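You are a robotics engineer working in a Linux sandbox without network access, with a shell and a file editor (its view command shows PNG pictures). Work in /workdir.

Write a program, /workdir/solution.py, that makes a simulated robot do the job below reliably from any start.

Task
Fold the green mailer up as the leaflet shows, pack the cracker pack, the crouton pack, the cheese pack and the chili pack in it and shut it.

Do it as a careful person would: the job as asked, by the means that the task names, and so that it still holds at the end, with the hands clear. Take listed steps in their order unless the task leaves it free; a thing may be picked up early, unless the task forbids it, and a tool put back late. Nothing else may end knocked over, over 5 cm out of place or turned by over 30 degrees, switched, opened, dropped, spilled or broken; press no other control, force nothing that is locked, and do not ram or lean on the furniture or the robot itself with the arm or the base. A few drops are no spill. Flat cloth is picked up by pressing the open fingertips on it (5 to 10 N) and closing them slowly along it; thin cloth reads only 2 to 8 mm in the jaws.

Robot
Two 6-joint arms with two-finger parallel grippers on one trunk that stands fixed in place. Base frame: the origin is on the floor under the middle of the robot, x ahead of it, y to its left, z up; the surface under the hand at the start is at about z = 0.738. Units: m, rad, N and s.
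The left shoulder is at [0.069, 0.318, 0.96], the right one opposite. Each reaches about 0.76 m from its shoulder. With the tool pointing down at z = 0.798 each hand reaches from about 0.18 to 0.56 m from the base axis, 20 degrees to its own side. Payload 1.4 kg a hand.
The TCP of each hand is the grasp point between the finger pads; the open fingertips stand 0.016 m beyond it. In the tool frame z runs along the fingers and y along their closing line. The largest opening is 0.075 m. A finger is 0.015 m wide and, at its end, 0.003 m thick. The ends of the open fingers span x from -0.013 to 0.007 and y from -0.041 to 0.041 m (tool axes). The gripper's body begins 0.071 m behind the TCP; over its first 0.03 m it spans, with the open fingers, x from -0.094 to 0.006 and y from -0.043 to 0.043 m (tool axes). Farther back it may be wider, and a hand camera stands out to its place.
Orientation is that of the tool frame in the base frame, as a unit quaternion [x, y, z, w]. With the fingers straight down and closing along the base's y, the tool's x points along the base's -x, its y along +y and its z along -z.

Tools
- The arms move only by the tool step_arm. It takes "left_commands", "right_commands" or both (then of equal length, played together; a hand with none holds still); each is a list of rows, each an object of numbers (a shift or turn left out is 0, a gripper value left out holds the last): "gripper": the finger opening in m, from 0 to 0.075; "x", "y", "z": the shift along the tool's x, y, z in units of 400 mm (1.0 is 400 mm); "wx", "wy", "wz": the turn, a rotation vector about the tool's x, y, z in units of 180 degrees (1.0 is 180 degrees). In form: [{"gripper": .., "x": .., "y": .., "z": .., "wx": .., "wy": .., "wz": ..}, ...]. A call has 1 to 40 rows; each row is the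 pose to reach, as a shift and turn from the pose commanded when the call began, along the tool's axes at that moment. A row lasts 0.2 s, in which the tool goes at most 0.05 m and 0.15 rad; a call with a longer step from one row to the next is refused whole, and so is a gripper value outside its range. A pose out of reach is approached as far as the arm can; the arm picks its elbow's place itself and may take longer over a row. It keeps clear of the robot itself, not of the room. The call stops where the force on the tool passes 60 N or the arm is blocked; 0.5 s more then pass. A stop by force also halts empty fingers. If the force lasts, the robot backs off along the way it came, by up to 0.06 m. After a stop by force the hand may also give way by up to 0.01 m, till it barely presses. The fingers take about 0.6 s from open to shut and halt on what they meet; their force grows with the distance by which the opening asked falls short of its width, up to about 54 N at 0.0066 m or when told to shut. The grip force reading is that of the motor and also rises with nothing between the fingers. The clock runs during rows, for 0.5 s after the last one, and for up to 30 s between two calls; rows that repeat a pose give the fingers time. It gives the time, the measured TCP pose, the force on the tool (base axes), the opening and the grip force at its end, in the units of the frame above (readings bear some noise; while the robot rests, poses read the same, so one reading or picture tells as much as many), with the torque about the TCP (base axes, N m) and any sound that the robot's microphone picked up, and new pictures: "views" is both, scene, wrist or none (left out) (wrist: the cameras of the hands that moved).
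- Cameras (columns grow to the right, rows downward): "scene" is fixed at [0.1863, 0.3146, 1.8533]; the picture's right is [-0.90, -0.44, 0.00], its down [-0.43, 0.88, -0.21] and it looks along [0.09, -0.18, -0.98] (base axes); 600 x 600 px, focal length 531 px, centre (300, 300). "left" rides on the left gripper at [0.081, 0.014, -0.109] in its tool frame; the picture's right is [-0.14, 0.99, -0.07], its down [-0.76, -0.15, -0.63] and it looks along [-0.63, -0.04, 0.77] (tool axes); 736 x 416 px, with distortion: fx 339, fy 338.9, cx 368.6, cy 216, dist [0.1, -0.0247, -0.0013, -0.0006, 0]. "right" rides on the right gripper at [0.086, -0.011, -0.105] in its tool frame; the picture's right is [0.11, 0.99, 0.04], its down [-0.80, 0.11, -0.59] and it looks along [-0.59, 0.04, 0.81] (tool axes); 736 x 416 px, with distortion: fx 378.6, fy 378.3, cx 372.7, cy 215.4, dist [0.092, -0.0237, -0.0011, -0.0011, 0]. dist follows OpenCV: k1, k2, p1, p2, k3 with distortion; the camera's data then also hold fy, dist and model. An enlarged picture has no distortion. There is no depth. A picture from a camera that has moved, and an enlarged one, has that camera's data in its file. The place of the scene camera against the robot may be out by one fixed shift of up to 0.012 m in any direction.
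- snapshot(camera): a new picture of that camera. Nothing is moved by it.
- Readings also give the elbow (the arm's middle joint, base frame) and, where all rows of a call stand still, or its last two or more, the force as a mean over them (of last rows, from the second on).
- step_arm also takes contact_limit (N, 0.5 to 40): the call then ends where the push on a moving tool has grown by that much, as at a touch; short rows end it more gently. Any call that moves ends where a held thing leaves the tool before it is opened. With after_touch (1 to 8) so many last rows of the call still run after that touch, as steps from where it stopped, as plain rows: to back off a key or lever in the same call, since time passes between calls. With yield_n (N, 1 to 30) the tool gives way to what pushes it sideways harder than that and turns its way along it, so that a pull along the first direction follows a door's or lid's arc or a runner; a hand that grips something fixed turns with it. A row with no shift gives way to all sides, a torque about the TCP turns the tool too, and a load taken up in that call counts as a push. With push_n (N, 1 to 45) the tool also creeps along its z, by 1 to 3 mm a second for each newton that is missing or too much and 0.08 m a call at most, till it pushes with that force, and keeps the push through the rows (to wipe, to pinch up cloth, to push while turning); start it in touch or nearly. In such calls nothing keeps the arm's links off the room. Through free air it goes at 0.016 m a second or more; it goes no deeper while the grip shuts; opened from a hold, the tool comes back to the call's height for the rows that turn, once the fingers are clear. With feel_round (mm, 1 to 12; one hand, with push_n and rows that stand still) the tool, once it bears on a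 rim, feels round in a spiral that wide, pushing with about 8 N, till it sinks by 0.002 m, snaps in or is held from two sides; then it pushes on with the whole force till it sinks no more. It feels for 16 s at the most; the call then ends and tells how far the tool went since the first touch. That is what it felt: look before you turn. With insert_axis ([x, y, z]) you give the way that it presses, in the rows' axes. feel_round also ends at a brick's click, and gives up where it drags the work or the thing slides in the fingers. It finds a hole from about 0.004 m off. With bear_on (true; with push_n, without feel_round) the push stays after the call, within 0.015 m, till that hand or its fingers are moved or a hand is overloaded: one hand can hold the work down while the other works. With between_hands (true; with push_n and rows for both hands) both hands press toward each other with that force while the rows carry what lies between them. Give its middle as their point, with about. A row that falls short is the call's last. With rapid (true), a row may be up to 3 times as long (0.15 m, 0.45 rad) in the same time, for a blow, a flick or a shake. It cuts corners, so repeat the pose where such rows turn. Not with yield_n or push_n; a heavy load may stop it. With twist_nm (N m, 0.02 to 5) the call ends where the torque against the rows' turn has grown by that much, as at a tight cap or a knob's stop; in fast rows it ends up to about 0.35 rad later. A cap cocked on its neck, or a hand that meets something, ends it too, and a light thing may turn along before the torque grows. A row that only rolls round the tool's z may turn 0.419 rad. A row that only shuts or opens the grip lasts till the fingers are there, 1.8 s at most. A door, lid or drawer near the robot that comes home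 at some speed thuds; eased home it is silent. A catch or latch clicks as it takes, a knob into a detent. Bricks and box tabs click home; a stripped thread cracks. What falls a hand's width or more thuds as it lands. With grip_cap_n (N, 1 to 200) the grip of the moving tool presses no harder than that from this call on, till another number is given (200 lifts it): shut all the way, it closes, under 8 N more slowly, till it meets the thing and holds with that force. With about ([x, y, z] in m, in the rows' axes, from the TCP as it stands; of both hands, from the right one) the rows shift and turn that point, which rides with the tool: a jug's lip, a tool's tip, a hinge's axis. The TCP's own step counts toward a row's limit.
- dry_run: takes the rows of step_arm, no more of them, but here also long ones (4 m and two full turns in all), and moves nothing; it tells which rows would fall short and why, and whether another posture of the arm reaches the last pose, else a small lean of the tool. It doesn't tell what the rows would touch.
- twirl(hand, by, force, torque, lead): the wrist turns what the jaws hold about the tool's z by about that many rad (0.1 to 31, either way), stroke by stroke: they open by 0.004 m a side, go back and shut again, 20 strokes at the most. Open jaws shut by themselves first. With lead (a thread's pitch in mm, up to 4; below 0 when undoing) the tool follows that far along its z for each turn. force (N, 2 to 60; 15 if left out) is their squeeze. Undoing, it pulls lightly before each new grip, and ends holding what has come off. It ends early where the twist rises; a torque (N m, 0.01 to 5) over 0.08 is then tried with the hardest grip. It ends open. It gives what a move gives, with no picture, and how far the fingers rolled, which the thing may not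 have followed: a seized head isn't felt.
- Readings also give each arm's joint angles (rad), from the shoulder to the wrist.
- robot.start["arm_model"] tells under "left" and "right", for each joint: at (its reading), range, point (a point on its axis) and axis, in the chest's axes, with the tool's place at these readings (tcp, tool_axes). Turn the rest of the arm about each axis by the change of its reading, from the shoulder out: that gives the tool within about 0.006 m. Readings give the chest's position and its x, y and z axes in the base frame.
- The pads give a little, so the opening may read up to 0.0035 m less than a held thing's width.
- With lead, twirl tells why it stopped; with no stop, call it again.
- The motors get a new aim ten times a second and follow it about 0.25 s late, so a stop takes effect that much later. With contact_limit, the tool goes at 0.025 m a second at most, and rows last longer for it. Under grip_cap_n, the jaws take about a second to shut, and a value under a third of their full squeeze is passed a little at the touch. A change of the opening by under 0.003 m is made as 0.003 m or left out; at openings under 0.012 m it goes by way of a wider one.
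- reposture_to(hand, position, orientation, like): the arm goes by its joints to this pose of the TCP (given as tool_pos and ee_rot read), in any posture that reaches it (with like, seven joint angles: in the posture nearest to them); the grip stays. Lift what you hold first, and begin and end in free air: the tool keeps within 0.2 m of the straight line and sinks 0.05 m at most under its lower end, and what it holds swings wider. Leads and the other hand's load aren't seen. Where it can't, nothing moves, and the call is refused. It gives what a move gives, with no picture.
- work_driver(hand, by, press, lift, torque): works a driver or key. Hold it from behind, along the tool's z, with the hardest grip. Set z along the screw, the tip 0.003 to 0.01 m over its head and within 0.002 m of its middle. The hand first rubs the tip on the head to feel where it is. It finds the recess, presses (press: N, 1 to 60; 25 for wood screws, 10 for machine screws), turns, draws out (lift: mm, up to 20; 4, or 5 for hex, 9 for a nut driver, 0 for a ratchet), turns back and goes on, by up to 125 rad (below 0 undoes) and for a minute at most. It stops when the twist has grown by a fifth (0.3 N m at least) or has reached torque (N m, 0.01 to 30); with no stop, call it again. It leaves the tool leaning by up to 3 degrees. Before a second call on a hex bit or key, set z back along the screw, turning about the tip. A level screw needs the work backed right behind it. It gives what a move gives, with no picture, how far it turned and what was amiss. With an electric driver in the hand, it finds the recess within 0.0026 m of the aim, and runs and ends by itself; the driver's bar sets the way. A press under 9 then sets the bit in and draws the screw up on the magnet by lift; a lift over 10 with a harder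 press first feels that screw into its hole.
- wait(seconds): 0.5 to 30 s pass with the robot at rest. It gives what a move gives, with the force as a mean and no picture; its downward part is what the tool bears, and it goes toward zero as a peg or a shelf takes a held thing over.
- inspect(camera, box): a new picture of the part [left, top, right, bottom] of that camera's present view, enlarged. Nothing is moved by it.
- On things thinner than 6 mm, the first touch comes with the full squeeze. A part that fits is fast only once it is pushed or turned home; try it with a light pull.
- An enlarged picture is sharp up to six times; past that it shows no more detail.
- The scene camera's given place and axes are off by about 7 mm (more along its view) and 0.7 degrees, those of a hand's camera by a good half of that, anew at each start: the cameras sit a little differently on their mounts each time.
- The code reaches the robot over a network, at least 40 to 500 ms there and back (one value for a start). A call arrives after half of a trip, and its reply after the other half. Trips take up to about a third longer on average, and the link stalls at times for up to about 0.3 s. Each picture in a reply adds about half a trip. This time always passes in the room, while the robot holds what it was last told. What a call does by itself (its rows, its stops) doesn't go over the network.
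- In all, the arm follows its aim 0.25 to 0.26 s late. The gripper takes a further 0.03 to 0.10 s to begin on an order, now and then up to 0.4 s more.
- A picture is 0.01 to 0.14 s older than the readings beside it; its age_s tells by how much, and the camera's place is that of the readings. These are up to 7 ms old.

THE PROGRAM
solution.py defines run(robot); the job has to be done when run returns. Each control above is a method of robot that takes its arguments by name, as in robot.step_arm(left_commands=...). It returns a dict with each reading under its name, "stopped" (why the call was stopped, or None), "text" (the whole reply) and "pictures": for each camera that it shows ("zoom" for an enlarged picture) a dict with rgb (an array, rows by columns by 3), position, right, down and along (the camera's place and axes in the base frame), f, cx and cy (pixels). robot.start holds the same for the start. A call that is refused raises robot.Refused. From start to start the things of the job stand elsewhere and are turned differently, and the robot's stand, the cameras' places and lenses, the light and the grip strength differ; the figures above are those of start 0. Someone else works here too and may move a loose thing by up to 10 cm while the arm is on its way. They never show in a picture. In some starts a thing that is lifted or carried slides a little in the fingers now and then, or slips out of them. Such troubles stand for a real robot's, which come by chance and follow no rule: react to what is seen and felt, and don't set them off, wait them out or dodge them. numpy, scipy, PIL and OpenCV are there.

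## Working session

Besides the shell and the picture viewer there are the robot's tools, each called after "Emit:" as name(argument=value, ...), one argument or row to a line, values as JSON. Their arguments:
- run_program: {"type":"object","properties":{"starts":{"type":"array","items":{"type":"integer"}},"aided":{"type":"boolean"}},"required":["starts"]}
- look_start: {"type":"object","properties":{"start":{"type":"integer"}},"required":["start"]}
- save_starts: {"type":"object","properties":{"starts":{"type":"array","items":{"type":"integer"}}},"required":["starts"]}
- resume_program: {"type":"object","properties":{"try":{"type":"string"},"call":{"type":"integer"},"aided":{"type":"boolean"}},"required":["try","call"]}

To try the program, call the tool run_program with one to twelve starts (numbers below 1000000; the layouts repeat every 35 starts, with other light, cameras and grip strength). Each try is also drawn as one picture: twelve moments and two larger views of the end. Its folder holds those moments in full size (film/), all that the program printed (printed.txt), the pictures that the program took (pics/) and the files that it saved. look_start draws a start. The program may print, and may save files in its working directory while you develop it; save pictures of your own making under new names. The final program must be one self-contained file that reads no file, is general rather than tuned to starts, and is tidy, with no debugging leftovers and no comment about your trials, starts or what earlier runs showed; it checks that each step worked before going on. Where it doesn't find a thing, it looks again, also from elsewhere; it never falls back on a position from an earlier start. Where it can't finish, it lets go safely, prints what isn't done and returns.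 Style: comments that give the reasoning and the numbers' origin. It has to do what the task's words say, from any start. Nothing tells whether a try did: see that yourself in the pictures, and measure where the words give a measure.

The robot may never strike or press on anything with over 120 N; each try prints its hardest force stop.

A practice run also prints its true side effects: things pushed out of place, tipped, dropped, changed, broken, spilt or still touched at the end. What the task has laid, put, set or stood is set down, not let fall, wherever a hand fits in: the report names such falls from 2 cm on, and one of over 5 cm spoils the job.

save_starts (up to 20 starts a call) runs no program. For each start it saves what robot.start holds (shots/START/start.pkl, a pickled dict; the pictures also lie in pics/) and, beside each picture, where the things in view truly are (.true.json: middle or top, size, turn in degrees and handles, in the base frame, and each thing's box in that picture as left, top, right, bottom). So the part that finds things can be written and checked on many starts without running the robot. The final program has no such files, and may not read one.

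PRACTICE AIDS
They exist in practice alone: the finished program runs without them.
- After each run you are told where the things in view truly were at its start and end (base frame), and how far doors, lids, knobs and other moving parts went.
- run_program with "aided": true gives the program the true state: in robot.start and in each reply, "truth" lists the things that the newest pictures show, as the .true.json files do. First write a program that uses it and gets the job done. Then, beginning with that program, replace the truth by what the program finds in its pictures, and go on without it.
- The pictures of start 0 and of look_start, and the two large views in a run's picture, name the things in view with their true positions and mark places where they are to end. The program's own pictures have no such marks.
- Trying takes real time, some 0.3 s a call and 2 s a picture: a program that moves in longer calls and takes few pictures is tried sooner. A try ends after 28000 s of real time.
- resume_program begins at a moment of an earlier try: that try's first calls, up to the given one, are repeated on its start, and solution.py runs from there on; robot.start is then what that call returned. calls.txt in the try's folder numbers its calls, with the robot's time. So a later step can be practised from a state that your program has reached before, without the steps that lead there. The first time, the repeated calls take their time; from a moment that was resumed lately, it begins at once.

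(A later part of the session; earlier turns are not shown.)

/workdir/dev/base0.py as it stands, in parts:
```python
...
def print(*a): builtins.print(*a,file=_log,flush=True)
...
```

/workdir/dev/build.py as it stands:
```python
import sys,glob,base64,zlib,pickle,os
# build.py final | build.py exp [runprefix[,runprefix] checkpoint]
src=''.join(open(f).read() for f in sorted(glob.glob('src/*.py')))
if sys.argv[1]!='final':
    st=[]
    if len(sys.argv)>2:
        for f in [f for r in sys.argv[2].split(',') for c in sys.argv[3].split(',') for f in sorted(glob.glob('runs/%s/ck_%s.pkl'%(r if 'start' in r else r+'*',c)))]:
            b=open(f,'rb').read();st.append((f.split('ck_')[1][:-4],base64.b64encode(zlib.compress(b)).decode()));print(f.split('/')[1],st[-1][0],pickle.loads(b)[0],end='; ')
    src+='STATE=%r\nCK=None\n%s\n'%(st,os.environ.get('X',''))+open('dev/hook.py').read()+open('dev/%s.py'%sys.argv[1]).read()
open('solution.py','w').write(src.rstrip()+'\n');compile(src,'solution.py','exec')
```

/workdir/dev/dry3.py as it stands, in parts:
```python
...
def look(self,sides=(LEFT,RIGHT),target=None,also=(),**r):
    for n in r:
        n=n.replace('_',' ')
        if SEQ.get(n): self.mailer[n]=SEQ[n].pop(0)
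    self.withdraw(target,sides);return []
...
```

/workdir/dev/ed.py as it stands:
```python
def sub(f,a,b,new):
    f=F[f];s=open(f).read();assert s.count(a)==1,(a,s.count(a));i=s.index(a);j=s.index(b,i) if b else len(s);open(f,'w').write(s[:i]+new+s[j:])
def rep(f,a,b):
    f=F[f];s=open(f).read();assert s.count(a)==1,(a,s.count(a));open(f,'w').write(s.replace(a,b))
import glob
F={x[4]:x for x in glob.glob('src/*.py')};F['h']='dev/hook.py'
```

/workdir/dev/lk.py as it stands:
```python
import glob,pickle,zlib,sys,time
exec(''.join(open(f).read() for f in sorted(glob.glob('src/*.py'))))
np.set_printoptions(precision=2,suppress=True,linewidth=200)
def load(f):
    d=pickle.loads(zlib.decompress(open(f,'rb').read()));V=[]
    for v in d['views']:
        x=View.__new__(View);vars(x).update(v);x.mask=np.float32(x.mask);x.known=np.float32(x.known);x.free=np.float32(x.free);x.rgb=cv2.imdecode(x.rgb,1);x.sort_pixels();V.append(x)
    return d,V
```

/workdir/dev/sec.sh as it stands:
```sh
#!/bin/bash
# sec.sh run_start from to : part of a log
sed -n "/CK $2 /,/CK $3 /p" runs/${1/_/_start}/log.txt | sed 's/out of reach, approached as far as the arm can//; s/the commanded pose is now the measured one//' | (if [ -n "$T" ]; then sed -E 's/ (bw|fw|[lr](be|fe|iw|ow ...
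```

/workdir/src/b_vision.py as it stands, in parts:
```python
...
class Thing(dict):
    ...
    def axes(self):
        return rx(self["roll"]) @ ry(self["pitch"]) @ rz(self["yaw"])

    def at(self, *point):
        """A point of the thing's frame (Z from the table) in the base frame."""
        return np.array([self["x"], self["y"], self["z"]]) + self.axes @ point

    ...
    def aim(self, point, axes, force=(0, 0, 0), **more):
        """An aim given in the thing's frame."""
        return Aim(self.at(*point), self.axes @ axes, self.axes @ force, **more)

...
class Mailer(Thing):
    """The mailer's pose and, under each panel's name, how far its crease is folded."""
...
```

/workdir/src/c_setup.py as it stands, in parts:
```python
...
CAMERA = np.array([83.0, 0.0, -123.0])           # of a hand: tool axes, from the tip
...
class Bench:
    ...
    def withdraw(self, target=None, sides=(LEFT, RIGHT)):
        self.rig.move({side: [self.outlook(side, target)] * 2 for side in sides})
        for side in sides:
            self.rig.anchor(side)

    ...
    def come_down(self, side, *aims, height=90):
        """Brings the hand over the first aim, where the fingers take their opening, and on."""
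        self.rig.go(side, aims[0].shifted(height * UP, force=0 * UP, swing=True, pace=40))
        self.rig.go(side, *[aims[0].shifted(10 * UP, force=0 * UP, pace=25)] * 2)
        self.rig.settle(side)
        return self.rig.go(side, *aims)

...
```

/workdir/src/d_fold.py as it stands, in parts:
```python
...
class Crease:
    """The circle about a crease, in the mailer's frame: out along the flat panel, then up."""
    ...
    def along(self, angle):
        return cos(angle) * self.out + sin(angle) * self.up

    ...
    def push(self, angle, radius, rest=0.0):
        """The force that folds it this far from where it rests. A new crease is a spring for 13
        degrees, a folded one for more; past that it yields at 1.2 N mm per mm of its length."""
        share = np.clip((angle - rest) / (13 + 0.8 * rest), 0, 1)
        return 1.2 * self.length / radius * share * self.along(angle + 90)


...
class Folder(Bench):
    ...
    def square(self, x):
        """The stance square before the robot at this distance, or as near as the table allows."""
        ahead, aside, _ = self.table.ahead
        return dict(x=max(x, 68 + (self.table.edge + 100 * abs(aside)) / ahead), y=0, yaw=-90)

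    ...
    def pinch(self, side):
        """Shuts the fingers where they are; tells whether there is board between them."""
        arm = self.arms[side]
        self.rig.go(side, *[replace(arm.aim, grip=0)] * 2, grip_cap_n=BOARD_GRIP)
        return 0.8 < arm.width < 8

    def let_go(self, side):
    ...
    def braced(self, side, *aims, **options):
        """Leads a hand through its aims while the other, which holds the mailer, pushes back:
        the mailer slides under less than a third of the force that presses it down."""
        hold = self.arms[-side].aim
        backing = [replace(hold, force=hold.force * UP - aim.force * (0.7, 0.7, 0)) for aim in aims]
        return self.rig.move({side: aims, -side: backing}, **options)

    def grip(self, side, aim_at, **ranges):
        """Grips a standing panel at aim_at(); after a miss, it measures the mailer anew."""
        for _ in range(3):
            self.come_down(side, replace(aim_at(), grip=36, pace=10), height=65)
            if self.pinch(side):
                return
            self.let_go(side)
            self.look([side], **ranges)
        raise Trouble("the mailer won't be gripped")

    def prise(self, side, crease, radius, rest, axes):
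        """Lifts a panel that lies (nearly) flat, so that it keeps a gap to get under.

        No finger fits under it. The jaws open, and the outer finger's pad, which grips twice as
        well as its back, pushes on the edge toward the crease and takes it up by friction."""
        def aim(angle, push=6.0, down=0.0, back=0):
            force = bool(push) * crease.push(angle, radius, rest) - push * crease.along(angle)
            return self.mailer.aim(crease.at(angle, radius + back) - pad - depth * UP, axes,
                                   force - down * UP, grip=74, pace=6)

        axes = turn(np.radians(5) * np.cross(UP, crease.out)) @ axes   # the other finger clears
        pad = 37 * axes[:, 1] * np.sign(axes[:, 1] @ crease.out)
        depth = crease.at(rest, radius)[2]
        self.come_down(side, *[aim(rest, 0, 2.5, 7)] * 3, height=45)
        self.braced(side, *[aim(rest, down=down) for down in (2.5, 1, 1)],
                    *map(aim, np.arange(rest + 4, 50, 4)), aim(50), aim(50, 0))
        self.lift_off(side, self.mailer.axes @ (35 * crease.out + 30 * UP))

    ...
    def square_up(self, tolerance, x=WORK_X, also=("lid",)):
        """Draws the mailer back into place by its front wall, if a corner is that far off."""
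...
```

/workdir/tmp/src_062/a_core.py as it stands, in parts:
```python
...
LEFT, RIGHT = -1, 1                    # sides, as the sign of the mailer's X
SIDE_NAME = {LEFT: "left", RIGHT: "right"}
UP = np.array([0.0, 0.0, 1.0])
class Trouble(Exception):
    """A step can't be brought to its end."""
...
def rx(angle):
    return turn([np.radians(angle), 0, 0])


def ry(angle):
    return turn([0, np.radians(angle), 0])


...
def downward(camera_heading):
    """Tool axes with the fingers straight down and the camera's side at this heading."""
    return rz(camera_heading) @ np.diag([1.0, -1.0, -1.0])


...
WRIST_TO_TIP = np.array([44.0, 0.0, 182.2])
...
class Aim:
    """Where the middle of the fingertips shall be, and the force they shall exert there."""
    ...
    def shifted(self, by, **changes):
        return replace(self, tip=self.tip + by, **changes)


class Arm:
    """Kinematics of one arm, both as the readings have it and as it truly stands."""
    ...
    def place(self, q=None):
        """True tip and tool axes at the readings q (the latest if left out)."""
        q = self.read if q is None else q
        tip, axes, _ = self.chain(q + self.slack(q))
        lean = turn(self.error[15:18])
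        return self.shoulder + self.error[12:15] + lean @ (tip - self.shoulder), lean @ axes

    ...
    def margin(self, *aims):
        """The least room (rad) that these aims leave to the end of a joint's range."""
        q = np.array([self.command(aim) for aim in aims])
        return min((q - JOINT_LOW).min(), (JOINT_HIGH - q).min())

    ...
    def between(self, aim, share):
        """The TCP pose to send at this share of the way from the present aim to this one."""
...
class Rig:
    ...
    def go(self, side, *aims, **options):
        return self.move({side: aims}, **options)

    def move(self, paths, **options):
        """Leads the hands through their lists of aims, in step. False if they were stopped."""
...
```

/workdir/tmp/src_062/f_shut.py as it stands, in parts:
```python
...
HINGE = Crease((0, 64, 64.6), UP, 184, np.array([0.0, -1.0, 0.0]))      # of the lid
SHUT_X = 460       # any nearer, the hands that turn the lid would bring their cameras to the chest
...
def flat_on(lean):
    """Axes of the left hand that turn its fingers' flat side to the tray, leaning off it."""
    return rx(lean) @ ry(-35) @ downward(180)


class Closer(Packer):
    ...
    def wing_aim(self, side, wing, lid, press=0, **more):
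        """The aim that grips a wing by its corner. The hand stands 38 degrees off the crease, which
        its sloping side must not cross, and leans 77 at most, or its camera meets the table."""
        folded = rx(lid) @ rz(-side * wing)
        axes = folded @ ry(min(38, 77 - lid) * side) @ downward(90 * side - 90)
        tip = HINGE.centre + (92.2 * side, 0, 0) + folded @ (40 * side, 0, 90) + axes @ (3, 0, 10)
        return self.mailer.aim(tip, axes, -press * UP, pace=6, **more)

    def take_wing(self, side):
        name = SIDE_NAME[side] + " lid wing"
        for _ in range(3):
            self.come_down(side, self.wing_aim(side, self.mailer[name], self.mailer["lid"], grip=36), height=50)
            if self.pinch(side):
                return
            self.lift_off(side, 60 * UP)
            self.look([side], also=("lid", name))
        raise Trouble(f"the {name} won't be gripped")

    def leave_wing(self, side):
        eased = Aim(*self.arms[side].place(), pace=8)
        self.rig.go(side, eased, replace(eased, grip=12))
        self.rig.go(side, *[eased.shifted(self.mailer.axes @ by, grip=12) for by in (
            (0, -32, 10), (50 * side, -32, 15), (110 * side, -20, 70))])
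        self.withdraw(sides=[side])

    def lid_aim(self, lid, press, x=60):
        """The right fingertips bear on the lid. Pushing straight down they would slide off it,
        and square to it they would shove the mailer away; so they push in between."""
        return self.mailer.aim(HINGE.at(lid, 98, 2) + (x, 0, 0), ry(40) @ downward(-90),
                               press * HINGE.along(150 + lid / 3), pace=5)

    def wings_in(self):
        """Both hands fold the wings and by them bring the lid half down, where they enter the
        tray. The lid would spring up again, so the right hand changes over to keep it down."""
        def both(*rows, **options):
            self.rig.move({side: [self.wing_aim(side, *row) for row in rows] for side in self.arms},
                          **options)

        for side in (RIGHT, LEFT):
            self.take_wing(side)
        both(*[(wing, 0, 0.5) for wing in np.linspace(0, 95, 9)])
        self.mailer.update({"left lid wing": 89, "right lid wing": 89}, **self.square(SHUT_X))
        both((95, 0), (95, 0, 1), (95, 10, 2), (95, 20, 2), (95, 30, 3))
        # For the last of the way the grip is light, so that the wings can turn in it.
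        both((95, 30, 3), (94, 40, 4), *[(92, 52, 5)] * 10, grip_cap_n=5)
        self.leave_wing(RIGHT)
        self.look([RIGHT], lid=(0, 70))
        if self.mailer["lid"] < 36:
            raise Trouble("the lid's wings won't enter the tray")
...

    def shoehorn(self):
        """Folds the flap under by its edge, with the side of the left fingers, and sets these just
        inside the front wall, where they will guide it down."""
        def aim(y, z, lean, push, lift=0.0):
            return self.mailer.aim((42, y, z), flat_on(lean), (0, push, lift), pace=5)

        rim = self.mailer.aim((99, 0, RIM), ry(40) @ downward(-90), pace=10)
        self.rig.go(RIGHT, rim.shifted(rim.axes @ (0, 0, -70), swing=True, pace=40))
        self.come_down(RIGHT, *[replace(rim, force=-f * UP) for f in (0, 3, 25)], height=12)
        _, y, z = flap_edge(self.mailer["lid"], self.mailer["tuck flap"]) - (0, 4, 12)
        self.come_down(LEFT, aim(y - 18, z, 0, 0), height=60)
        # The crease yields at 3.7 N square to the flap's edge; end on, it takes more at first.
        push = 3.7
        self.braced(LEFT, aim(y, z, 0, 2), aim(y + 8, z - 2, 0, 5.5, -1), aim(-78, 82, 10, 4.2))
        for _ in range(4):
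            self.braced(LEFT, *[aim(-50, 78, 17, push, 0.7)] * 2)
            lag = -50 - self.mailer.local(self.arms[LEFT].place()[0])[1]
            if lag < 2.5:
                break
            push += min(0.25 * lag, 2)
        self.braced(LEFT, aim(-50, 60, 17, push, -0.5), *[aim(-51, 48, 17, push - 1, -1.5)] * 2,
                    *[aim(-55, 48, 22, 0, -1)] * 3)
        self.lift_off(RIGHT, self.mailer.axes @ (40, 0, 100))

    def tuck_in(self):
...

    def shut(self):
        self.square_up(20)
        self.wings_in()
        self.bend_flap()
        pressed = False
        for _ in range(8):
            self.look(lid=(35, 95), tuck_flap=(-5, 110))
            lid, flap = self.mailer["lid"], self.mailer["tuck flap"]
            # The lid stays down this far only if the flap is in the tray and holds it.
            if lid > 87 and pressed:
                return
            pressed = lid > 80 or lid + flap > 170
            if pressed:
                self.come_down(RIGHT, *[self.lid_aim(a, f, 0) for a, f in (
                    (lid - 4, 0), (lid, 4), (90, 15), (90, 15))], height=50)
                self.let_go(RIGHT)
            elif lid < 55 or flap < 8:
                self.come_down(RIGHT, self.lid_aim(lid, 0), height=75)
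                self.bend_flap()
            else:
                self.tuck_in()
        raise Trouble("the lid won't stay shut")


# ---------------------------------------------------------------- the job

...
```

```bash
cd /workdir && ls runs | tail -4 && grep -c "greenness / board" src/b_vision.py; for s in 067_1 068_3; do echo == $s; K='[lr](be|fe|lw)' W=140 bash dev/sec.sh $s lsR packed | grep -E "roll_side:[2]|CK|>|TROUBLE| P " ; done
```

```text
066_start3
066_start5
067_start1
068_start3
1
== 067_1
CK lsR resumed 353
 #405 roll_side:20 l tip[-264 25 11] off[-1 0 -1] w0 F[0.3 0.4 0.3] d(13 1 -3) bw=86 fw=88 row=17
 #407 roll_side:21 l tip[-77 33 27] off[8 8 7] w42 F[0.5 -1.7 -1. ] d(18 4 -5) bw=86 liw=43 low=90 lwt=97 row=17
 #408 roll_side:23 l tip[-96 28 17] off[4 3 5] w9 F[1. 2.1 -6.9] d(19 4 -5) liw=108 low=90 lwt=72 row=17
   > 409 heard: click, click
 #409 roll_side:24 l tip[-91 22 8] off[4 -3 -4] w20 F[-0.2 1.3 -22.2] d(16 4 -5) liw=89 low=90 lwt=90 row=17
 #410 roll_side:26 l tip[-96 28 14] off[4 3 2] w9 F[1. 2.1 -12.4] d(17 4 -5) liw=89 low=90 lwt=91 row=17
CK lw #414 t=816 est(399.8 0.6 -88.9) d(4.2 -16.6 -4.9 -5.1) tilt0 fw=88/88 bw=86/88 low=90/90 lwt=91/90 liw=89/90 row=?/13 riw=?/9 
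 #419 roll_side:20 r tip[263 24 13] off[-1 -1 1] w0 F[0.3 0.4 0.8] d(18 2 -3) TILT1 bw=86 fw=88 liw=89 low=90 lwt=91
 #421 roll_side:21 r tip[81 29 26] off[-3 4 6] w40 F[-1.4 -0.2 -2.7] d(14 5 -2) liw=90 low=90 lwt=91 riw=44 row=90 rwt=98
 #422 roll_side:23 r tip[99 24 15] off[-1 -1 3] w8 F[-0.5 2.3 -8. ] d(13 5 -2) liw=90 low=90 lwt=91 riw=106 row=90 rwt=75
   > 423 heard: click, click
 #423 roll_side:24 r tip[100 19 6] off[5 -6 -6] w20 F[0.3 -0.4 -25.5] d(14 5 -2) liw=89 low=90 lwt=91 riw=89 row=90 rwt=91
 #424 roll_side:26 r tip[99 25 14] off[-1 0 2] w9 F[-0.6 2.2 -15.3] d(13 5 -2) liw=89 low=90 lwt=91 riw=89 row=90 rwt=92
CK tray #434 t=868 est(406.4 3.3 -89.2) d(1.6 -15.3 -4.9 -2.8) tilt0 fw=?/88 bw=?/88 l=?/7 low=90/90 lwt=90/90 liw=89/90 row=90/90 rwt=91/90
CK packed #542 t=1029 est(410.9 3.0 -89.9) d(3.1 -15.0 -4.9 -3.1) tilt0 fw=?/88 bw=?/88 l=?/6 low=90/90 lwt=90/90 liw=89/90 row=90/90 rwt=91
== 068_3
CK lsR resumed 360
 #412 roll_side:20 l tip[-262 24 11] off[1 -1 -1] w0 F[-0.6 -0.9 0.9] d(-1 4 -1) bw=88 fw=87 row=18
 #414 roll_side:21 l tip[-79 31 30] off[5 6 10] w42 F[1.7 1.2 -4.1] d(2 6 -2) bw=88 liw=41 low=90 lwt=99 row=18
 #415 roll_side:23 l tip[-97 26 19] off[3 1 7] w8 F[1.3 3.5 -8.5] d(3 5 -2) liw=109 low=90 lwt=71 row=18
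   > 416 heard: click, click
 #416 roll_side:24 l tip[-95 21 9] off[0 -4 -3] w20 F[0.8 2.7 -26.1] d(1 5 -2) liw=88 low=90 lwt=91 row=18
 #417 roll_side:26 l tip[-97 26 16] off[2 1 4] w8 F[1.8 4. -15.7] d(2 5 -2) liw=88 low=90 lwt=92 row=18
CK lw #421 t=798 est(409.0 -0.7 -89.4) d(5.0 -2.3 -2.0 -1.6) tilt0 fw=88/88 bw=88/88 low=90/90 lwt=92/90 liw=88/90 row=?/15 rwt=?/4 riw=?/2 
 #427 roll_side:20 r tip[264 25 12] off[0 0 0] w0 F[-0.2 0.3 -0.1] d(3 4 0) bw=88 fw=88 liw=88 low=90 lwt=92
 #429 roll_side:21 r tip[83 32 27] off[-2 7 7] w42 F[-1.3 -1.9 -0.9] d(3 5 0) liw=88 low=90 lwt=92 riw=41 row=90 rwt=99
 #430 roll_side:23 r tip[100 26 16] off[1 1 4] w8 F[-1.5 2.3 -6.8] d(2 5 0) liw=88 low=90 lwt=92 riw=108 row=90 rwt=72
   > 431 heard: click, click
 #431 roll_side:24 r tip[100 21 7] off[5 -4 -5] w20 F[-1.2 0.9 -25.5] d(2 5 0) liw=88 low=90 lwt=92 riw=88 row=90 rwt=91
 #432 roll_side:26 r tip[102 27 14] off[2 2 2] w8 F[-2.1 2.4 -14.6] d(2 5 0) liw=88 low=90 lwt=92 riw=89 row=90 rwt=92
CK tray #442 t=851 est(411.8 -0.3 -90.6) d(4.2 -1.7 -2.0 -0.4) tilt0 fw=?/88 bw=?/88 l=?/5 low=90/90 lwt=92/90 liw=88/90 row=90/90 rwt=91/90
CK packed #580 t=1067 est(418.2 -1.6 -90.3) d(5.8 -2.4 -2.0 -0.7) tilt0 fw=?/88 bw=?/88 l=?/4 low=90/90 lwt=92/90 liw=88/90 row=90/90 rwt=91
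```

```bash
cd /workdir && grep -l -E "shoehorn|tuck_in" runs/*/log.txt | tr '\n' ' '; grep -l "CK shut" runs/*/log.txt
```

```text
(no output)
```

```bash
cd /workdir; for r in 059 060; do sed -E 's/ (bw|fw|[lr](be|fe|iw|ow|wt))=[-0-9?\/]*//g' runs/${r}_start8/log.txt | cut -c1-125 | tail -32; echo; done
```

```text
 #531 both:1 l tip[-89 33 150] off[1 2 3] w2 F[-0.2 -0.7 -0.4] d(-2 -1 -0) llw=95 rlw=94 tf=29
 #532 both:1 l tip[-89 8 135] off[1 3 4] w2 F[-0.2 -2.7 -0.7] d(-3 2 0) llw=96 l=18 rlw=94 tf=29
 #533 both:1 l tip[-89 -18 92] off[2 4 9] w3 F[0.1 -0.8 -6.1] d(-1 5 0) llw=93 l=45 rlw=92
 #534 leave_wing:3 r tip[90 -22 87] off[0 -1 0] w12 F[-0.3 1.8 -0.7] d(-1 5 0) llw=93 l=46 rlw=88
 #535 leave_wing:4 r tip[199 -40 160] off[-2 1 3] w12 F[0.5 -2.4 1. ] d(-1 5 0) llw=93 l=46 rlw=88
LOOK 0.5s #538 t=1019 est(469.9 2.8 -90.7) d(-4.9 -1.8 -3.1 0.7) tilt0 l=46/49 tf=1/2 llw=93/90 rlw=88/90 
 #542 main:4 r tip[31 -50 133] off[1 2 -2] w75 F[0.4 -0.6 -1.8] d(2 -5 1) llw=93 l=47 rlw=88 tf=-1
 #543 leave_wing:3 l tip[-87 -30 90] off[-1 0 1] w12 F[0.2 0.1 0.1] d(3 -4 1) llw=88 l=46 rlw=88
 #544 leave_wing:4 l tip[-195 -50 160] off[1 0 1] w12 F[0. 0.3 0.2] d(3 -4 -0) llw=88 l=46 rlw=88 tf=12
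 #546 press_lid:2 r tip[30 -63 108] off[0 7 3] w75 F[0.2 -1.1 -2.7] d(4 -3 -0) llw=88 l=63 rlw=88 tf=-4
 #548 press_lid:3 r tip[30 -40 148] off[0 -4 0] w74 F[0.6 -0.1 1.8] d(3 -9 -1) llw=88 l=42 rlw=88 tf=8
LOOK 0.7s #553 t=1049 est(464.4 -2.8 -92.6) d(-3.4 2.8 -3.1 0.6) tilt0 l=?/45 tf=8/9 llw=88/90 rlw=88/90 
 #554 hold_rim:2 r tip[146 0 117] off[-1 0 -3] w30 F[0.9 -0.4 1.1] d(-3 -4 1) llw=88 l=42 rlw=88 tf=8
 #557 hold_rim:3 r tip[107 -2 56] off[5 -2 -10] w9 F[0.1 0.1 -23.6] d(-3 -4 1) llw=87 l=42 rlw=88 tf=8
CK h #558 t=1060 est(464.4 -2.8 -92.6) d(-3.4 2.8 -3.1 0.6) tilt0 l=42/45 tf=8/9 llw=87/90 rlw=88/90 
 #562 tuck_in:10 l tip[9 -19 191] off[-1 0 2] w66 F[0.5 0.4 -1. ] d(-3 -4 1) llw=87 l=41 rlw=87 tf=8
 #564 tuck_in:11 l tip[11 18 127] off[1 31 21] w66 F[0.1 0.9 -1.8] d(-4 -3 1) llw=88 l=57 rlw=88 tf=18
 #566 tuck_in:12 l tip[10 -1 87] off[0 16 -5] w66 F[-1.2 -1.3 -2.8] d(-4 -3 1) llw=89 l=80 rlw=89 tf=18
 #568 tuck_in:13 l tip[9 -4 81] off[-1 15 4] w66 F[-0.2 0.3 -4.3] d(-4 -3 1) l=88 rlw=89 tf=16
LOOK 0.5s #572 t=1080 est(466.1 -4.4 -92.8) d(-4.1 5.4 -3.1 0.8) tilt0 l=59/64 tf=16/11 llw=88/90 rlw=88/90 
 #578 main:9 l tip[-29 -64 115] off[1 2 3] w75 F[0.5 0.2 -1.8] d(-5 -4 1) llw=88 l=66 rlw=88 tf=24
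 #579 press_lid:2 l tip[-31 -73 67] off[-1 5 1] w75 F[0.3 -0.8 -9. ] d(-5 -4 1) llw=89 l=88 rlw=89 tf=8
 #581 press_lid:3 l tip[-26 -57 117] off[4 6 -2] w75 F[-0.7 -0.8 1. ] d(-5 -4 1) llw=88 l=69 rlw=88 tf=12
 #584 let_go:4 r tip[105 -1 61] off[-1 2 5] w25 F[-0.3 -0. -1.2] d(-5 -4 1) llw=88 l=67 rlw=88 tf=12
LOOK 0.7s #589 t=1110 est(463.4 0.2 -92.7) d(-1.4 0.8 -3.1 0.7) tilt0 l=67/71 tf=12/97 llw=88/90 rlw=88/90 
real 253 cpu 4

 #561 main:2 l tip[-67 -21 68] off[-2 10 -2] w0 F[0.2 -1.3 -4.2] d(-3 -4 1) llw=89 rlw=89
 #562 main:5 l tip[-44 -86 70] off[-4 9 2] w0 F[1. -2.2 -3.3] d(-1 -31 15) llw=89 rlw=89
 #563 <lambda>:0 l tip[-35 -22 70] off[5 56 34] w0 F[1.1 0.9 -3.6] d(19 17 -0) llw=89 rlw=89
 #564 bend_flap:8 l tip[-68 -134 97] off[2 4 2] w0 F[-0.6 -0.8 0.6] d(-20 -72 17) llw=89 l=74 rlw=89 tf=9
 #566 let_go:4 r tip[131 -14 8] off[-8 1 7] w25 F[1.2 -0.2 -2.3] d(-20 -72 17) llw=89 l=74 rlw=89 tf=9
LOOK 0.8s #571 t=1090 est(386.4 24.8 -74.3) d(-2.4 0.2 -3.1 0.3) tilt0 l=66/70 tf=9/4 llw=88/90 rlw=88/90 
 #572 hold_rim:2 r tip[145 1 121] off[-2 1 1] w43 F[0.7 -0.3 0.8] d(-1 -2 0) llw=88 l=66 rlw=88 tf=9
 #575 hold_rim:3 r tip[106 -1 56] off[4 -1 -10] w10 F[-0.1 0.2 -24.1] d(-5 -3 0) llw=88 l=67 rlw=88 tf=9
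CK bent #577 t=1101 est(386.4 24.8 -74.3) d(-4.4 4.2 -3.1 0.3) tilt0 l=67/70 tf=9/4 llw=88/90 rlw=88/90 
 #582 shoehorn:7 l tip[35 -130 113] off[0 0 1] w0 F[0.7 0.1 -1.1] d(-5 -3 0) llw=88 l=66 rlw=88 tf=10
 #584 shoehorn:8 l tip[34 -99 112] off[-1 6 2] w0 F[0.7 4.6 -1.8] d(-5 -2 0) llw=88 l=61 rlw=88 tf=40
 #586 shoehorn:9 l tip[33 -75 84] off[-2 3 2] w0 F[1.6 4.3 -2.2] d(-5 -2 0) llw=88 l=57 rlw=88 tf=83
 #588 shoehorn:12 l tip[34 -43 82] off[-1 6 4] w0 F[1.1 3.4 -0.7] d(-5 -2 0) llw=88 l=50 rlw=88 tf=114
 #590 shoehorn:17 l tip[33 -50 51] off[-2 1 3] w0 F[1.5 3.1 -3.7] d(-6 -1 -1) llw=88 l=64 rlw=88 tf=112
 #592 shoehorn:18 l tip[33 -53 50] off[-2 2 2] w0 F[1.2 0. -2.8] d(-6 -1 -1) llw=88 l=64 rlw=88 tf=111
CK horn #595 t=1126 est(386.4 24.8 -74.3) d(-2.4 4.2 -3.1 -0.7) tilt0 l=64/60 tf=110/110 llw=88/90 rlw=88/90 
 #601 tuck_in:1 r tip[67 -9 99] off[2 19 10] w0 F[-1.6 -1.5 -11.1] d(-4 -0 -2) llw=88 l=70 rlw=88 tf=107
 #603 tuck_in:3 l tip[-30 -80 129] off[-2 -2 -6] w0 F[-1.1 -0.3 1.3] d(4 3 -12) l=81 rlw=89 tf=96
 #605 tuck_in:4 r tip[74 -29 61] off[9 2 -6] w0 F[-1.9 0.4 -14.9] d(6 -1 -13) l=91 rlw=89 tf=88
LOOK 0.7s #610 t=1148 est(390.0 19.2 -86.7) d(-3.0 -0.2 -3.1 -0.3) tilt0 l=91/93 tf=88/99 llw=89/90 rlw=89/90 
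real 179 cpu 3
```

```bash
cd /workdir && cat dev/dry3.py | head -60; cat > tmp/m.py <<'EOF'
exec(open('dev/lk.py').read())
a=Arm(LEFT)
for bx in (460,500):
  m=Mailer(x=bx,z=738,yaw=-90)
  for X in (-40,-10):
    for b in (0,15,30,45):
        o=[]
        for t,lag in ((46,0),(60,5),(70,7),(78,8)):
            ax=rx(t-lag)@ry(-b)@downward(180)
            A=m.aim(HINGE.at(t,124.6)+32*HINGE.along(t-lag)+(X,0,0),ax,(0,0,-3))
            B=A.shifted(A.axes@(0,0,-45))
            o.append('%.2f/%.2f w%.0f c%.0f'%(a.margin(A),a.margin(B),(B.tip-B.axes@WRIST_TO_TIP)[0],(B.tip+B.axes@CAMERA)[0]))
        print(bx,X,b,o)
EOF
python3 tmp/m.py
```

```text
"""dry3.py x 'code': dry-run code on the sources, the mailer at x"""
import glob,sys,os
src=''.join(open(f).read() for f in sorted(glob.glob('src/*.py')));lib=open('dev/drylib.py').read().replace('cc[0]<205','cc[0]<225')
exec(src);exec(lib)
Rig=DryRig
SEQ={}
def look(self,sides=(LEFT,RIGHT),target=None,also=(),**r):
    for n in r:
        n=n.replace('_',' ')
        if SEQ.get(n): self.mailer[n]=SEQ[n].pop(0)
    self.withdraw(target,sides);return []
Folder.look=look;Folder.measure=lambda *a,**k:[];DryRig.view=lambda *a:None;Packer.held_off=lambda *a:0;Packer.covers_floor=Folder.pinch=Bench.sight_pack=Bench.holds=lambda *a:True
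def new(x=380,y=0,yaw=-90,**k):
    global job
    job=Job(Fake());job.fakew=0;job.table=Table.__new__(Table);job.table.ahead=np.array([1.,0,0]);job.table.edge=x-85;job.mailer.update(x=x,y=y,yaw=yaw);job.mailer.update({n.replace('_',' '):v for n,v in k.items()});job.rig.quiet=True;job.withdraw();job.rig.quiet=False;return job
TRAY={n:90 for n in PANELS if n not in('floor','lid','tuck flap') and 'wing' not in n}
exec(sys.argv[1] if len(sys.argv)>1 else sys.stdin.read())
460 -40 0 ['0.95/0.91 w248 c291', '0.79/0.74 w204 c252', '0.66/0.59 w176 c229', '0.55/0.47 w159 c214']
460 -40 15 ['0.88/0.84 w245 c310', '0.65/0.59 w201 c275', '0.53/0.43 w173 c253', '0.48/0.37 w155 c240']
460 -40 30 ['0.69/0.62 w254 c337', '0.46/0.36 w211 c305', '0.34/0.20 w183 c286', '0.15/0.10 w166 c274']
460 -40 45 ['0.56/0.48 w273 c368', '0.35/0.22 w233 c341', '0.25/0.08 w208 c325', '-0.09/-0.26 w192 c316']
460 -10 0 ['0.93/0.89 w248 c291', '0.77/0.72 w204 c252', '0.63/0.58 w176 c229', '0.52/0.45 w159 c214']
460 -10 15 ['0.98/0.94 w245 c310', '0.77/0.70 w201 c275', '0.64/0.55 w173 c253', '0.58/0.49 w155 c240']
460 -10 30 ['0.77/0.70 w254 c337', '0.56/0.45 w211 c305', '0.45/0.30 w183 c286', '0.25/0.22 w166 c274']
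460 -10 45 ['0.63/0.54 w273 c368', '0.43/0.29 w233 c341', '0.33/0.16 w208 c325', '0.01/-0.13 w192 c316']
500 -40 0 ['0.99/0.95 w288 c331', '0.84/0.79 w244 c292', '0.72/0.66 w216 c269', '0.62/0.54 w199 c254']
500 -40 15 ['0.99/0.93 w285 c350', '0.75/0.66 w241 c315', '0.61/0.50 w213 c293', '0.49/0.43 w195 c280']
500 -40 30 ['0.81/0.73 w294 c377', '0.57/0.45 w251 c345', '0.45/0.29 w223 c326', '0.23/0.16 w206 c314']
500 -40 45 ['0.70/0.61 w313 c408', '0.48/0.35 w273 c381', '0.37/0.20 w248 c365', '0.04/-0.08 w232 c356']
500 -10 0 ['0.96/0.93 w288 c331', '0.82/0.77 w244 c292', '0.69/0.63 w216 c269', '0.59/0.52 w199 c254']
500 -10 15 ['1.08/1.03 w285 c350', '0.86/0.77 w241 c315', '0.72/0.61 w213 c293', '0.58/0.54 w195 c280']
500 -10 30 ['0.89/0.80 w294 c377', '0.67/0.54 w251 c345', '0.55/0.39 w223 c326', '0.31/0.26 w206 c314']
500 -10 45 ['0.77/0.66 w313 c408', '0.55/0.41 w273 c381', '0.45/0.28 w248 c365', '0.12/0.00 w232 c356']
```

```bash
cd /workdir && cp -r src tmp/src_068 && python3 - <<'EOF'
exec(open('dev/ed.py').read())
sub('d','    def grip(self','    def prise','''    def grip(self, side, aim_at, lead=0, **ranges):
        """Grips a raised panel at aim_at(), coming the last lead mm along the fingers. After a
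        miss, it measures the mailer anew."""
        for _ in range(3):
            ready = replace(aim_at(), grip=36 + lead / 4, pace=10)
            before = ready.shifted(-lead * ready.axes[:, 2])
            self.come_down(side, before, ready, height=65 - lead / 2)
            if self.pinch(side):
                return
            self.rig.go(side, ready, before)
            self.let_go(side)
            self.look([side], **ranges)
        raise Trouble("the mailer won't be gripped")

''')
sub('f','    def take_wing','    def shoehorn','''    def take_wing(self, side):
        name = SIDE_NAME[side] + " lid wing"
        self.grip(side, lambda: self.wing_aim(side, self.mailer[name], self.mailer["lid"]),
                  lid=(0, 40), **{name: (0, 90)})
        return self.mailer[name]

    def leave_wing(self, side):
        eased = Aim(*self.arms[side].place(), pace=8)
        self.rig.go(side, eased, replace(eased, grip=20))
        self.rig.go(side, *[eased.shifted(self.mailer.axes @ by, grip=20) for by in (
            (0, -32, 10), (50 * side, -32, 15), (110 * side, -20, 70))])

    def wings_in(self):
        """Both hands fold the wings and by them bring the lid half down, where they enter the
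        tray. The right one stays, as the lid would spring up again."""
        def both(*rows, **options):
            self.rig.move({side: [self.wing_aim(side, max(wing, start[side]), *row) for wing, *row in rows]
                           for side in self.arms}, **options)

        for _ in range(3):
            self.square_up(20)
            start = {side: self.take_wing(side) for side in (RIGHT, LEFT)}
            both(*[(wing, 0, 0.5) for wing in np.linspace(0, 95, 9)])
            self.mailer.update({"left lid wing": 89, "right lid wing": 89}, **self.square(SHUT_X))
            both((95, 0), (95, 0, 1), (95, 10, 2), (95, 20, 2), (95, 30, 3))
            # For the last of the way the grip is light, so that the wings can turn in it.
            both((95, 30, 3), (94, 40, 4), *[(92, 52, 5)] * 10, grip_cap_n=5)
            self.pinch(RIGHT)
            self.leave_wing(LEFT)
            self.look([LEFT], lid=(0, 70))
            # A wing that comes down on a wall stops the lid before 30 degrees.
            if self.mailer["lid"] > 36:
                return
            self.leave_wing(RIGHT)
            self.look(lid=(0, 40), left_lid_wing=(30, 90), right_lid_wing=(30, 90))
        raise Trouble("the lid's wings won't enter the tray")

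    def lid_aim(self, lid, press, x=60):
        """The right fingertips bear on the lid. Pushing straight down they would slide off it,
        and square to it they would shove the mailer away; so they push in between."""
        return self.mailer.aim(HINGE.at(lid, 98, 2) + (x, 0, 0), ry(40) @ downward(-90),
                               press * HINGE.along(150 + lid / 3), pace=5)

    def lower_lid(self):
        """Half open, the lid is too steep to be pressed on. So the left hand draws it down by
        its flap, and only then hands it over to the right fingertips."""
        def aim(lid, press=0):
            slope = lid - max(lid - 46, 0) * 0.3      # a flap bent ahead would tip the mailer
            tip = HINGE.at(lid, 124.6) + 30 * HINGE.along(slope) + (-45, 0, 0)
            return self.mailer.aim(tip, rx(slope) @ ry(-25) @ downward(180), -press * UP, pace=6)

        self.grip(LEFT, lambda: aim(self.mailer["lid"] - 2), 52, lid=(30, 70))
        self.leave_wing(RIGHT)
        self.rig.go(LEFT, *[aim(lid, 3) for lid in np.linspace(self.mailer["lid"], 70, 4)])
        self.look([RIGHT], lid=(50, 85))
        self.come_down(RIGHT, *[self.lid_aim(self.mailer["lid"] - 2, f) for f in (0, 3, 3)], height=75)
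        loose = Aim(*self.arms[LEFT].place(), pace=10)
        self.rig.go(LEFT, loose, replace(loose, grip=50), loose.shifted(-52 * loose.axes[:, 2], grip=50),
                    loose.shifted(self.mailer.axes @ (-100, -45, 60), grip=50, pace=25))

    def bend_flap(self):
        """The right hand presses the lid home, and the left one bends the flap down over the
        front wall, which breaks its crease."""
        def aim(angle, share=1.0):
            return self.mailer.aim(edge.at(angle, 40, 4), flat_on(10),
                                   share * edge.push(angle - 90, 40) @ rx(-90), pace=6)

        edge = Crease((35, -65.5, 64), UP, 175, HINGE.up)
        self.rig.go(RIGHT, *[self.lid_aim(a, 4) for a in np.linspace(self.mailer["lid"], 88, 4)],
                    *[self.lid_aim(90, 20)] * 3)
        self.look([LEFT], lid=(60, 92))
        self.come_down(LEFT, aim(72), height=60)
        self.braced(LEFT, *map(aim, np.linspace(90, 150, 6)), aim(150), aim(150), aim(130, 0.4), aim(90))
        self.rig.go(LEFT, aim(72).shifted(self.mailer.axes @ (-80, -40, 70), pace=20))
        self.withdraw(sides=[LEFT])
        self.rig.go(RIGHT, self.lid_aim(88, 3), self.lid_aim(72, 1), self.lid_aim(55, 0))
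        self.let_go(RIGHT)

''')
rep('f','''            return self.mailer.aim(edge.at(angle, 40, 4), flat_on(10),
                                   share * edge.push(angle - 90, 40) @ rx(-90), pace=6)

        edge = Crease((35, -65.5, 64), UP, 175, HINGE.up)
''','''            return self.mailer.aim(edge.at(angle, 40, 4), flat_on(10), share * edge.push(angle, 40), pace=6)

        edge = Crease((35, -65.5, 64), (0, -1, 0), 175, -UP)
''')
rep('f','''        self.come_down(LEFT, aim(72), height=60)
        self.braced(LEFT, *map(aim, np.linspace(90, 150, 6)), aim(150), aim(150), aim(130, 0.4), aim(90))
        self.rig.go(LEFT, aim(72).shifted''','''        self.come_down(LEFT, aim(-18), height=60)
        self.braced(LEFT, *map(aim, np.linspace(0, 60, 6)), aim(60), aim(60), aim(40, 0.4), aim(0))
        self.rig.go(LEFT, aim(-18).shifted''')
sub('f','    def shut(self','# ---------------------------------------------------------------- the job','''    def shut(self):
        self.wings_in()
        self.lower_lid()
        self.bend_flap()
        self.look(lid=(40, 85), tuck_flap=(5, 50))
        for _ in range(6):
            # The lid stays down past 80 degrees only if the flap is in the tray and holds it.
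            tucked = self.mailer["lid"] > 80
            if tucked:
                self.come_down(RIGHT, *[self.lid_aim(a, f, 0) for a, f in (
                    (78, 0), (88, 4), (90, 15), (90, 15))], height=50)
                self.let_go(RIGHT)
            else:
                self.tuck_in()
            self.look(lid=(35, 95), tuck_flap=(20, 100))
            if tucked and self.mailer["lid"] > 87:
                return
        raise Trouble("the lid won't stay shut")


''')
EOF
python3 dev/dry3.py "new(400,**TRAY);SEQ.update({'lid':[48,70,90,68,90,90],'tuck flap':[25,90,90]});job.shut()" 2>&1 | cut -c1-170 | tail -40
```

```text
   both  ARMS 13@8 qc l finger~left lid wing 2@0; r finger~right lid wing 2@0; l finger~tuck flap 9@8; r finger~tuck flap 9@8
   both  ARMS 15@0 qc l finger~left lid wing 3@0; r finger~right lid wing 3@0
   both   l cam~table 11@2; r cam~table 11@2
   leave_wing   l cam~table 11@0
   leave_wing   r finger~tuck flap 1@0; r cam~table 11@0
   leave_wing   r finger~tuck flap 3@0
   lower_lid   l finger~tuck flap 0@1
   lower_lid   l finger~tuck flap 1@0
   bend_flap   r finger~lid 0@2
   bend_flap   l finger~tuck flap 0@3; l cam~tuck flap 5@5
   come_down   r tip~right lid wing 5@0
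   shoehorn   l finger~tuck flap 0@2; l cam~tuck flap 6@2
   shoehorn   l finger~tuck flap 0@0; l cam~tuck flap 2@0
   shoehorn   l finger~tuck flap 0@0; l cam~tuck flap 1@0; l rail~tuck flap 1@1; l finger~lid 0@1; l cam~lid 0@1
   come_down   r finger~lid 9@3
   tuck_in   l finger~tuck flap 1@0; l rail~tuck flap 2@0; l cam~tuck flap 1@0
   tuck_in   r finger~lid 0@0
   lift_off   r finger~lid 0@1
```

```bash
cd /workdir && sed -n '/def shoehorn/,/def shut/p' tmp/src_060/f_shut.py; grep -n "def flat_on" -A4 tmp/src_060/f_shut.py; grep -n "cam" dev/drylib.py | cut -c1-220
```

```text
    def shoehorn(self, side):
        """Folds the flap under by its edge, with the side of the shut fingers, and sets these just
        inside the front wall, where they will guide it down."""
        def aim(y, z, lean, push, lift=0):
            return self.mailer.aim((-35 * side, y, z), flat_on(side, lean, 35), (0, push, lift), pace=5)

        _, y, z = flap_crease(self.mailer["lid"]).at(self.mailer["tuck flap"], 58) - (0, 4, 12)
        self.come_down(side, aim(y - 18, z, 0, 0), height=60)
        self.braced(side, aim(y, z, 0, 2), aim(y + 8, z - 2, 0, 5.5, -1))
        self.braced(side, aim(-78, 82, 10, 4.2))
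        push = 3.7
        for _ in range(4):
            self.braced(side, *[aim(-49, 78, 17, push, 0.7)] * 2)
            lag = -49 - self.mailer.local(self.arms[side].place()[0])[1]
            if lag < 2.5:
                break
            push += 0.25 * lag
        self.braced(side, aim(-49, 60, 17, push, -0.5), *[aim(-51, 48, 17, push - 1, -1.5)] * 2)
        self.braced(side, *[aim(-55, 48, 15, 0, -1)] * 3)

    def press_aim(self, side, lid, press):
        return self.mailer.aim(HINGE.at(lid, 95, 2) + (65 * side, 0, 0), ry(40 * side) @ downward(-90), -press * UP, pace=5)

    def tuck_in(self, side):
        self.come_down(-side, *[self.press_aim(-side, *row) for row in ((45, 0), (52, 2), (62, 5), (70, 7), (76, 8), (76, 8))], height=40)
        horn = self.arms[side].aim
        self.rig.go(side, horn.shifted(horn.axes @ (0, 0, -45), force=3 * UP), horn.shifted(horn.axes @ (0, 0, -110), pace=25))
        self.rig.go(-side, *[self.press_aim(-side, *row) for row in ((84, 8), *[(90, 15)] * 4)])
        self.lift_off(-side, 90 * UP)

    def lid_aim(self, side, lid, press):
        """The far finger's pad bears on the lid; the near one hangs before it."""
        tip = HINGE.at(lid, 116, 1.5) + (30 * side, -37, 0)
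        return self.mailer.aim(tip, ry(30 * side) @ downward(90 * side - 90), -press * UP, grip=74, pace=5)

    def press_lid(self, side, goal, press):
        lid = self.mailer["lid"]
        self.rig.go(side, *[self.lid_aim(side, a, 3.5) for a in np.linspace(lid, goal, 4)], *[self.lid_aim(side, goal, press)] * 4)
        self.rig.go(side, *[self.lid_aim(side, a, f) for a, f in ((goal, 2), (goal - 15, 1), (goal - 30, 0))])
        self.lift_off(side, 70 * UP)

SHUT_X = 460

class Job(Closer):
    pass
12:def flat_on(side, lean, outward=30):
13-    """Tool axes that set the fingers' flat side to the front wall, leaning off it and outward."""
14-    return rx(lean) @ ry(outward * side) @ downward(90 * side - 90)
15-
16-
15:    P['cam']=np.r_[cyl(c-R[:,0]*15,c+R[:,0]*15,20),cyl(c-R[:,0]*100,c,6,4)]
```

```bash
cd /workdir && python3 - <<'EOF'
exec(open('dev/ed.py').read())
rep('f','aim((42, y, z)','aim((38, y, z)')
EOF
X='ZOOMS=("lower_lid","bend_flap","tuck_in")' python3 dev/build.py full 067,068 packed
```

```text
067_start1 packed 542; 068_start3 packed 580; 
```

Emit:
resume_program(
  try="067_start1",
  call=542,
  aided=true,
)

```text
start 1: the program ran to its end; ended at 1228 s after 93 calls; force stops 0; side effects: none; picture: runs/069_start1/film.png
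truly, at the start (base frame, m): green mailer middle [0.351, 0.107, 0.749], turned -67.0 degrees; cracker pack middle [0.536, -0.257, 0.756], turned 66.0 degrees; green mailer inside top [0.355, 0.109, 0.751], turned -67.0 degrees; crouton pack middle [0.457, 0.395, 0.756], turned 153.0 degrees; cheese pack middle [0.299, 0.473, 0.756], turned -127.0 degrees; chili pack middle [0.622, 0.021, 0.756], turned 104.0 degrees; green mailer left inner wall middle [0.273, 0.296, 0.749], turned to 0.0 degrees (shut 90.0, open 0.0); green mailer left wall top middle [0.286, 0.264, 0.749], turned to 0.0 degrees (shut 90.0, open 0.0); green mailer left outer wall middle [0.299, 0.232, 0.749], turned to 0.0 degrees (shut 90.0, open 0.0); green mailer left back ear middle [0.389, 0.262, 0.749], turned to 0.0 degrees (shut 90.0, open 0.0); green mailer left front ear middle [0.215, 0.19, 0.749], turned to -0.0 degrees (shut 90.0, open 0.0); green mailer left lid wing middle [0.483, 0.287, 0.749], turned to 0.0 degrees (shut 90.0, open 0.0); green mailer back wall middle [0.439, 0.144, 0.749], turned to -0.0 degrees (shut 90.0, open 0.0); green mailer front wall middle [0.263, 0.071, 0.749], turned to 0.0 degrees (shut 90.0, open 0.0); green mailer lid middle [0.526, 0.18, 0.749], turned to 0.0 degrees (shut 90.0, open 0.0); green mailer tuck flap middle [0.609, 0.214, 0.749], turned to -0.0 degrees (shut 90.0, open 0.0)
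truly, at the end (base frame, m): green mailer middle [0.449, -0.036, 0.749], turned -107.0 degrees; green mailer right wall top middle [0.42, -0.132, 0.812], turned to 93.5 degrees (shut 90.0, open 0.0); green mailer right outer wall middle [0.419, -0.135, 0.781], turned to 89.6 degrees (shut 90.0, open 0.0); green mailer right lid wing middle [0.422, -0.125, 0.786], turned to 89.0 degrees (shut 90.0, open 0.0); green mailer right inner wall middle [0.421, -0.129, 0.781], turned to 85.9 degrees (shut 90.0, open 0.0); green mailer left front ear middle [0.443, 0.07, 0.78], turned to 89.6 degrees (shut 90.0, open 0.0); green mailer left wall top middle [0.477, 0.06, 0.812], turned to 90.3 degrees (shut 90.0, open 0.0); green mailer front wall middle [0.387, -0.018, 0.781], turned to 89.4 degrees (shut 90.0, open 0.0); green mailer lid middle [0.449, -0.036, 0.81], turned to 91.2 degrees (shut 90.0, open 0.0); green mailer tuck flap middle [0.39, -0.019, 0.78], turned to 88.4 degrees (shut 90.0, open 0.0); green mailer left lid wing middle [0.475, 0.052, 0.786], turned to 89.0 degrees (shut 90.0, open 0.0); green mailer left outer wall middle [0.478, 0.063, 0.781], turned to 89.6 degrees (shut 90.0, open 0.0); green mailer left inner wall middle [0.476, 0.056, 0.781], turned to 89.0 degrees (shut 90.0, open 0.0); green mailer back wall middle [0.509, -0.054, 0.781], turned to 91.0 degrees (shut 90.0, open 0.0)
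truly, parts that move: green mailer left inner wall turns from 90 (shut) to 0 (open) degrees: 0 at the start, 0 to 107.6 on the way, 89 at the end; green mailer left wall top turns from 90 (shut) to 0 (open) degrees: 0 at the start, 0 to 97.4 on the way, 90.3 at the end; green mailer left outer wall turns from 90 (shut) to 0 (open) degrees: 0 at the start, 0 to 90.4 on the way, 89.6 at the end; green mailer left back ear turns from 90 (shut) to 0 (open) degrees: 0 at the start, 0 to 91.3 on the way, 89.6 at the end; green mailer left front ear turns from 90 (shut) to 0 (open) degrees: -0 at the start, -0 to 91.4 on the way, 89.6 at the end; green mailer left lid wing turns from 90 (shut) to 0 (open) degrees: 0 at the start, 0 to 94.7 on the way, 89 at the end; green mailer back wall turns from 90 (shut) to 0 (open) degrees: -0 at the start, -0 to 91.2 on the way, 91 at the end; green mailer front wall turns from 90 (shut) to 0 (open) degrees: 0 at the start, 0 to 90.9 on the way, 89.4 at the end
```

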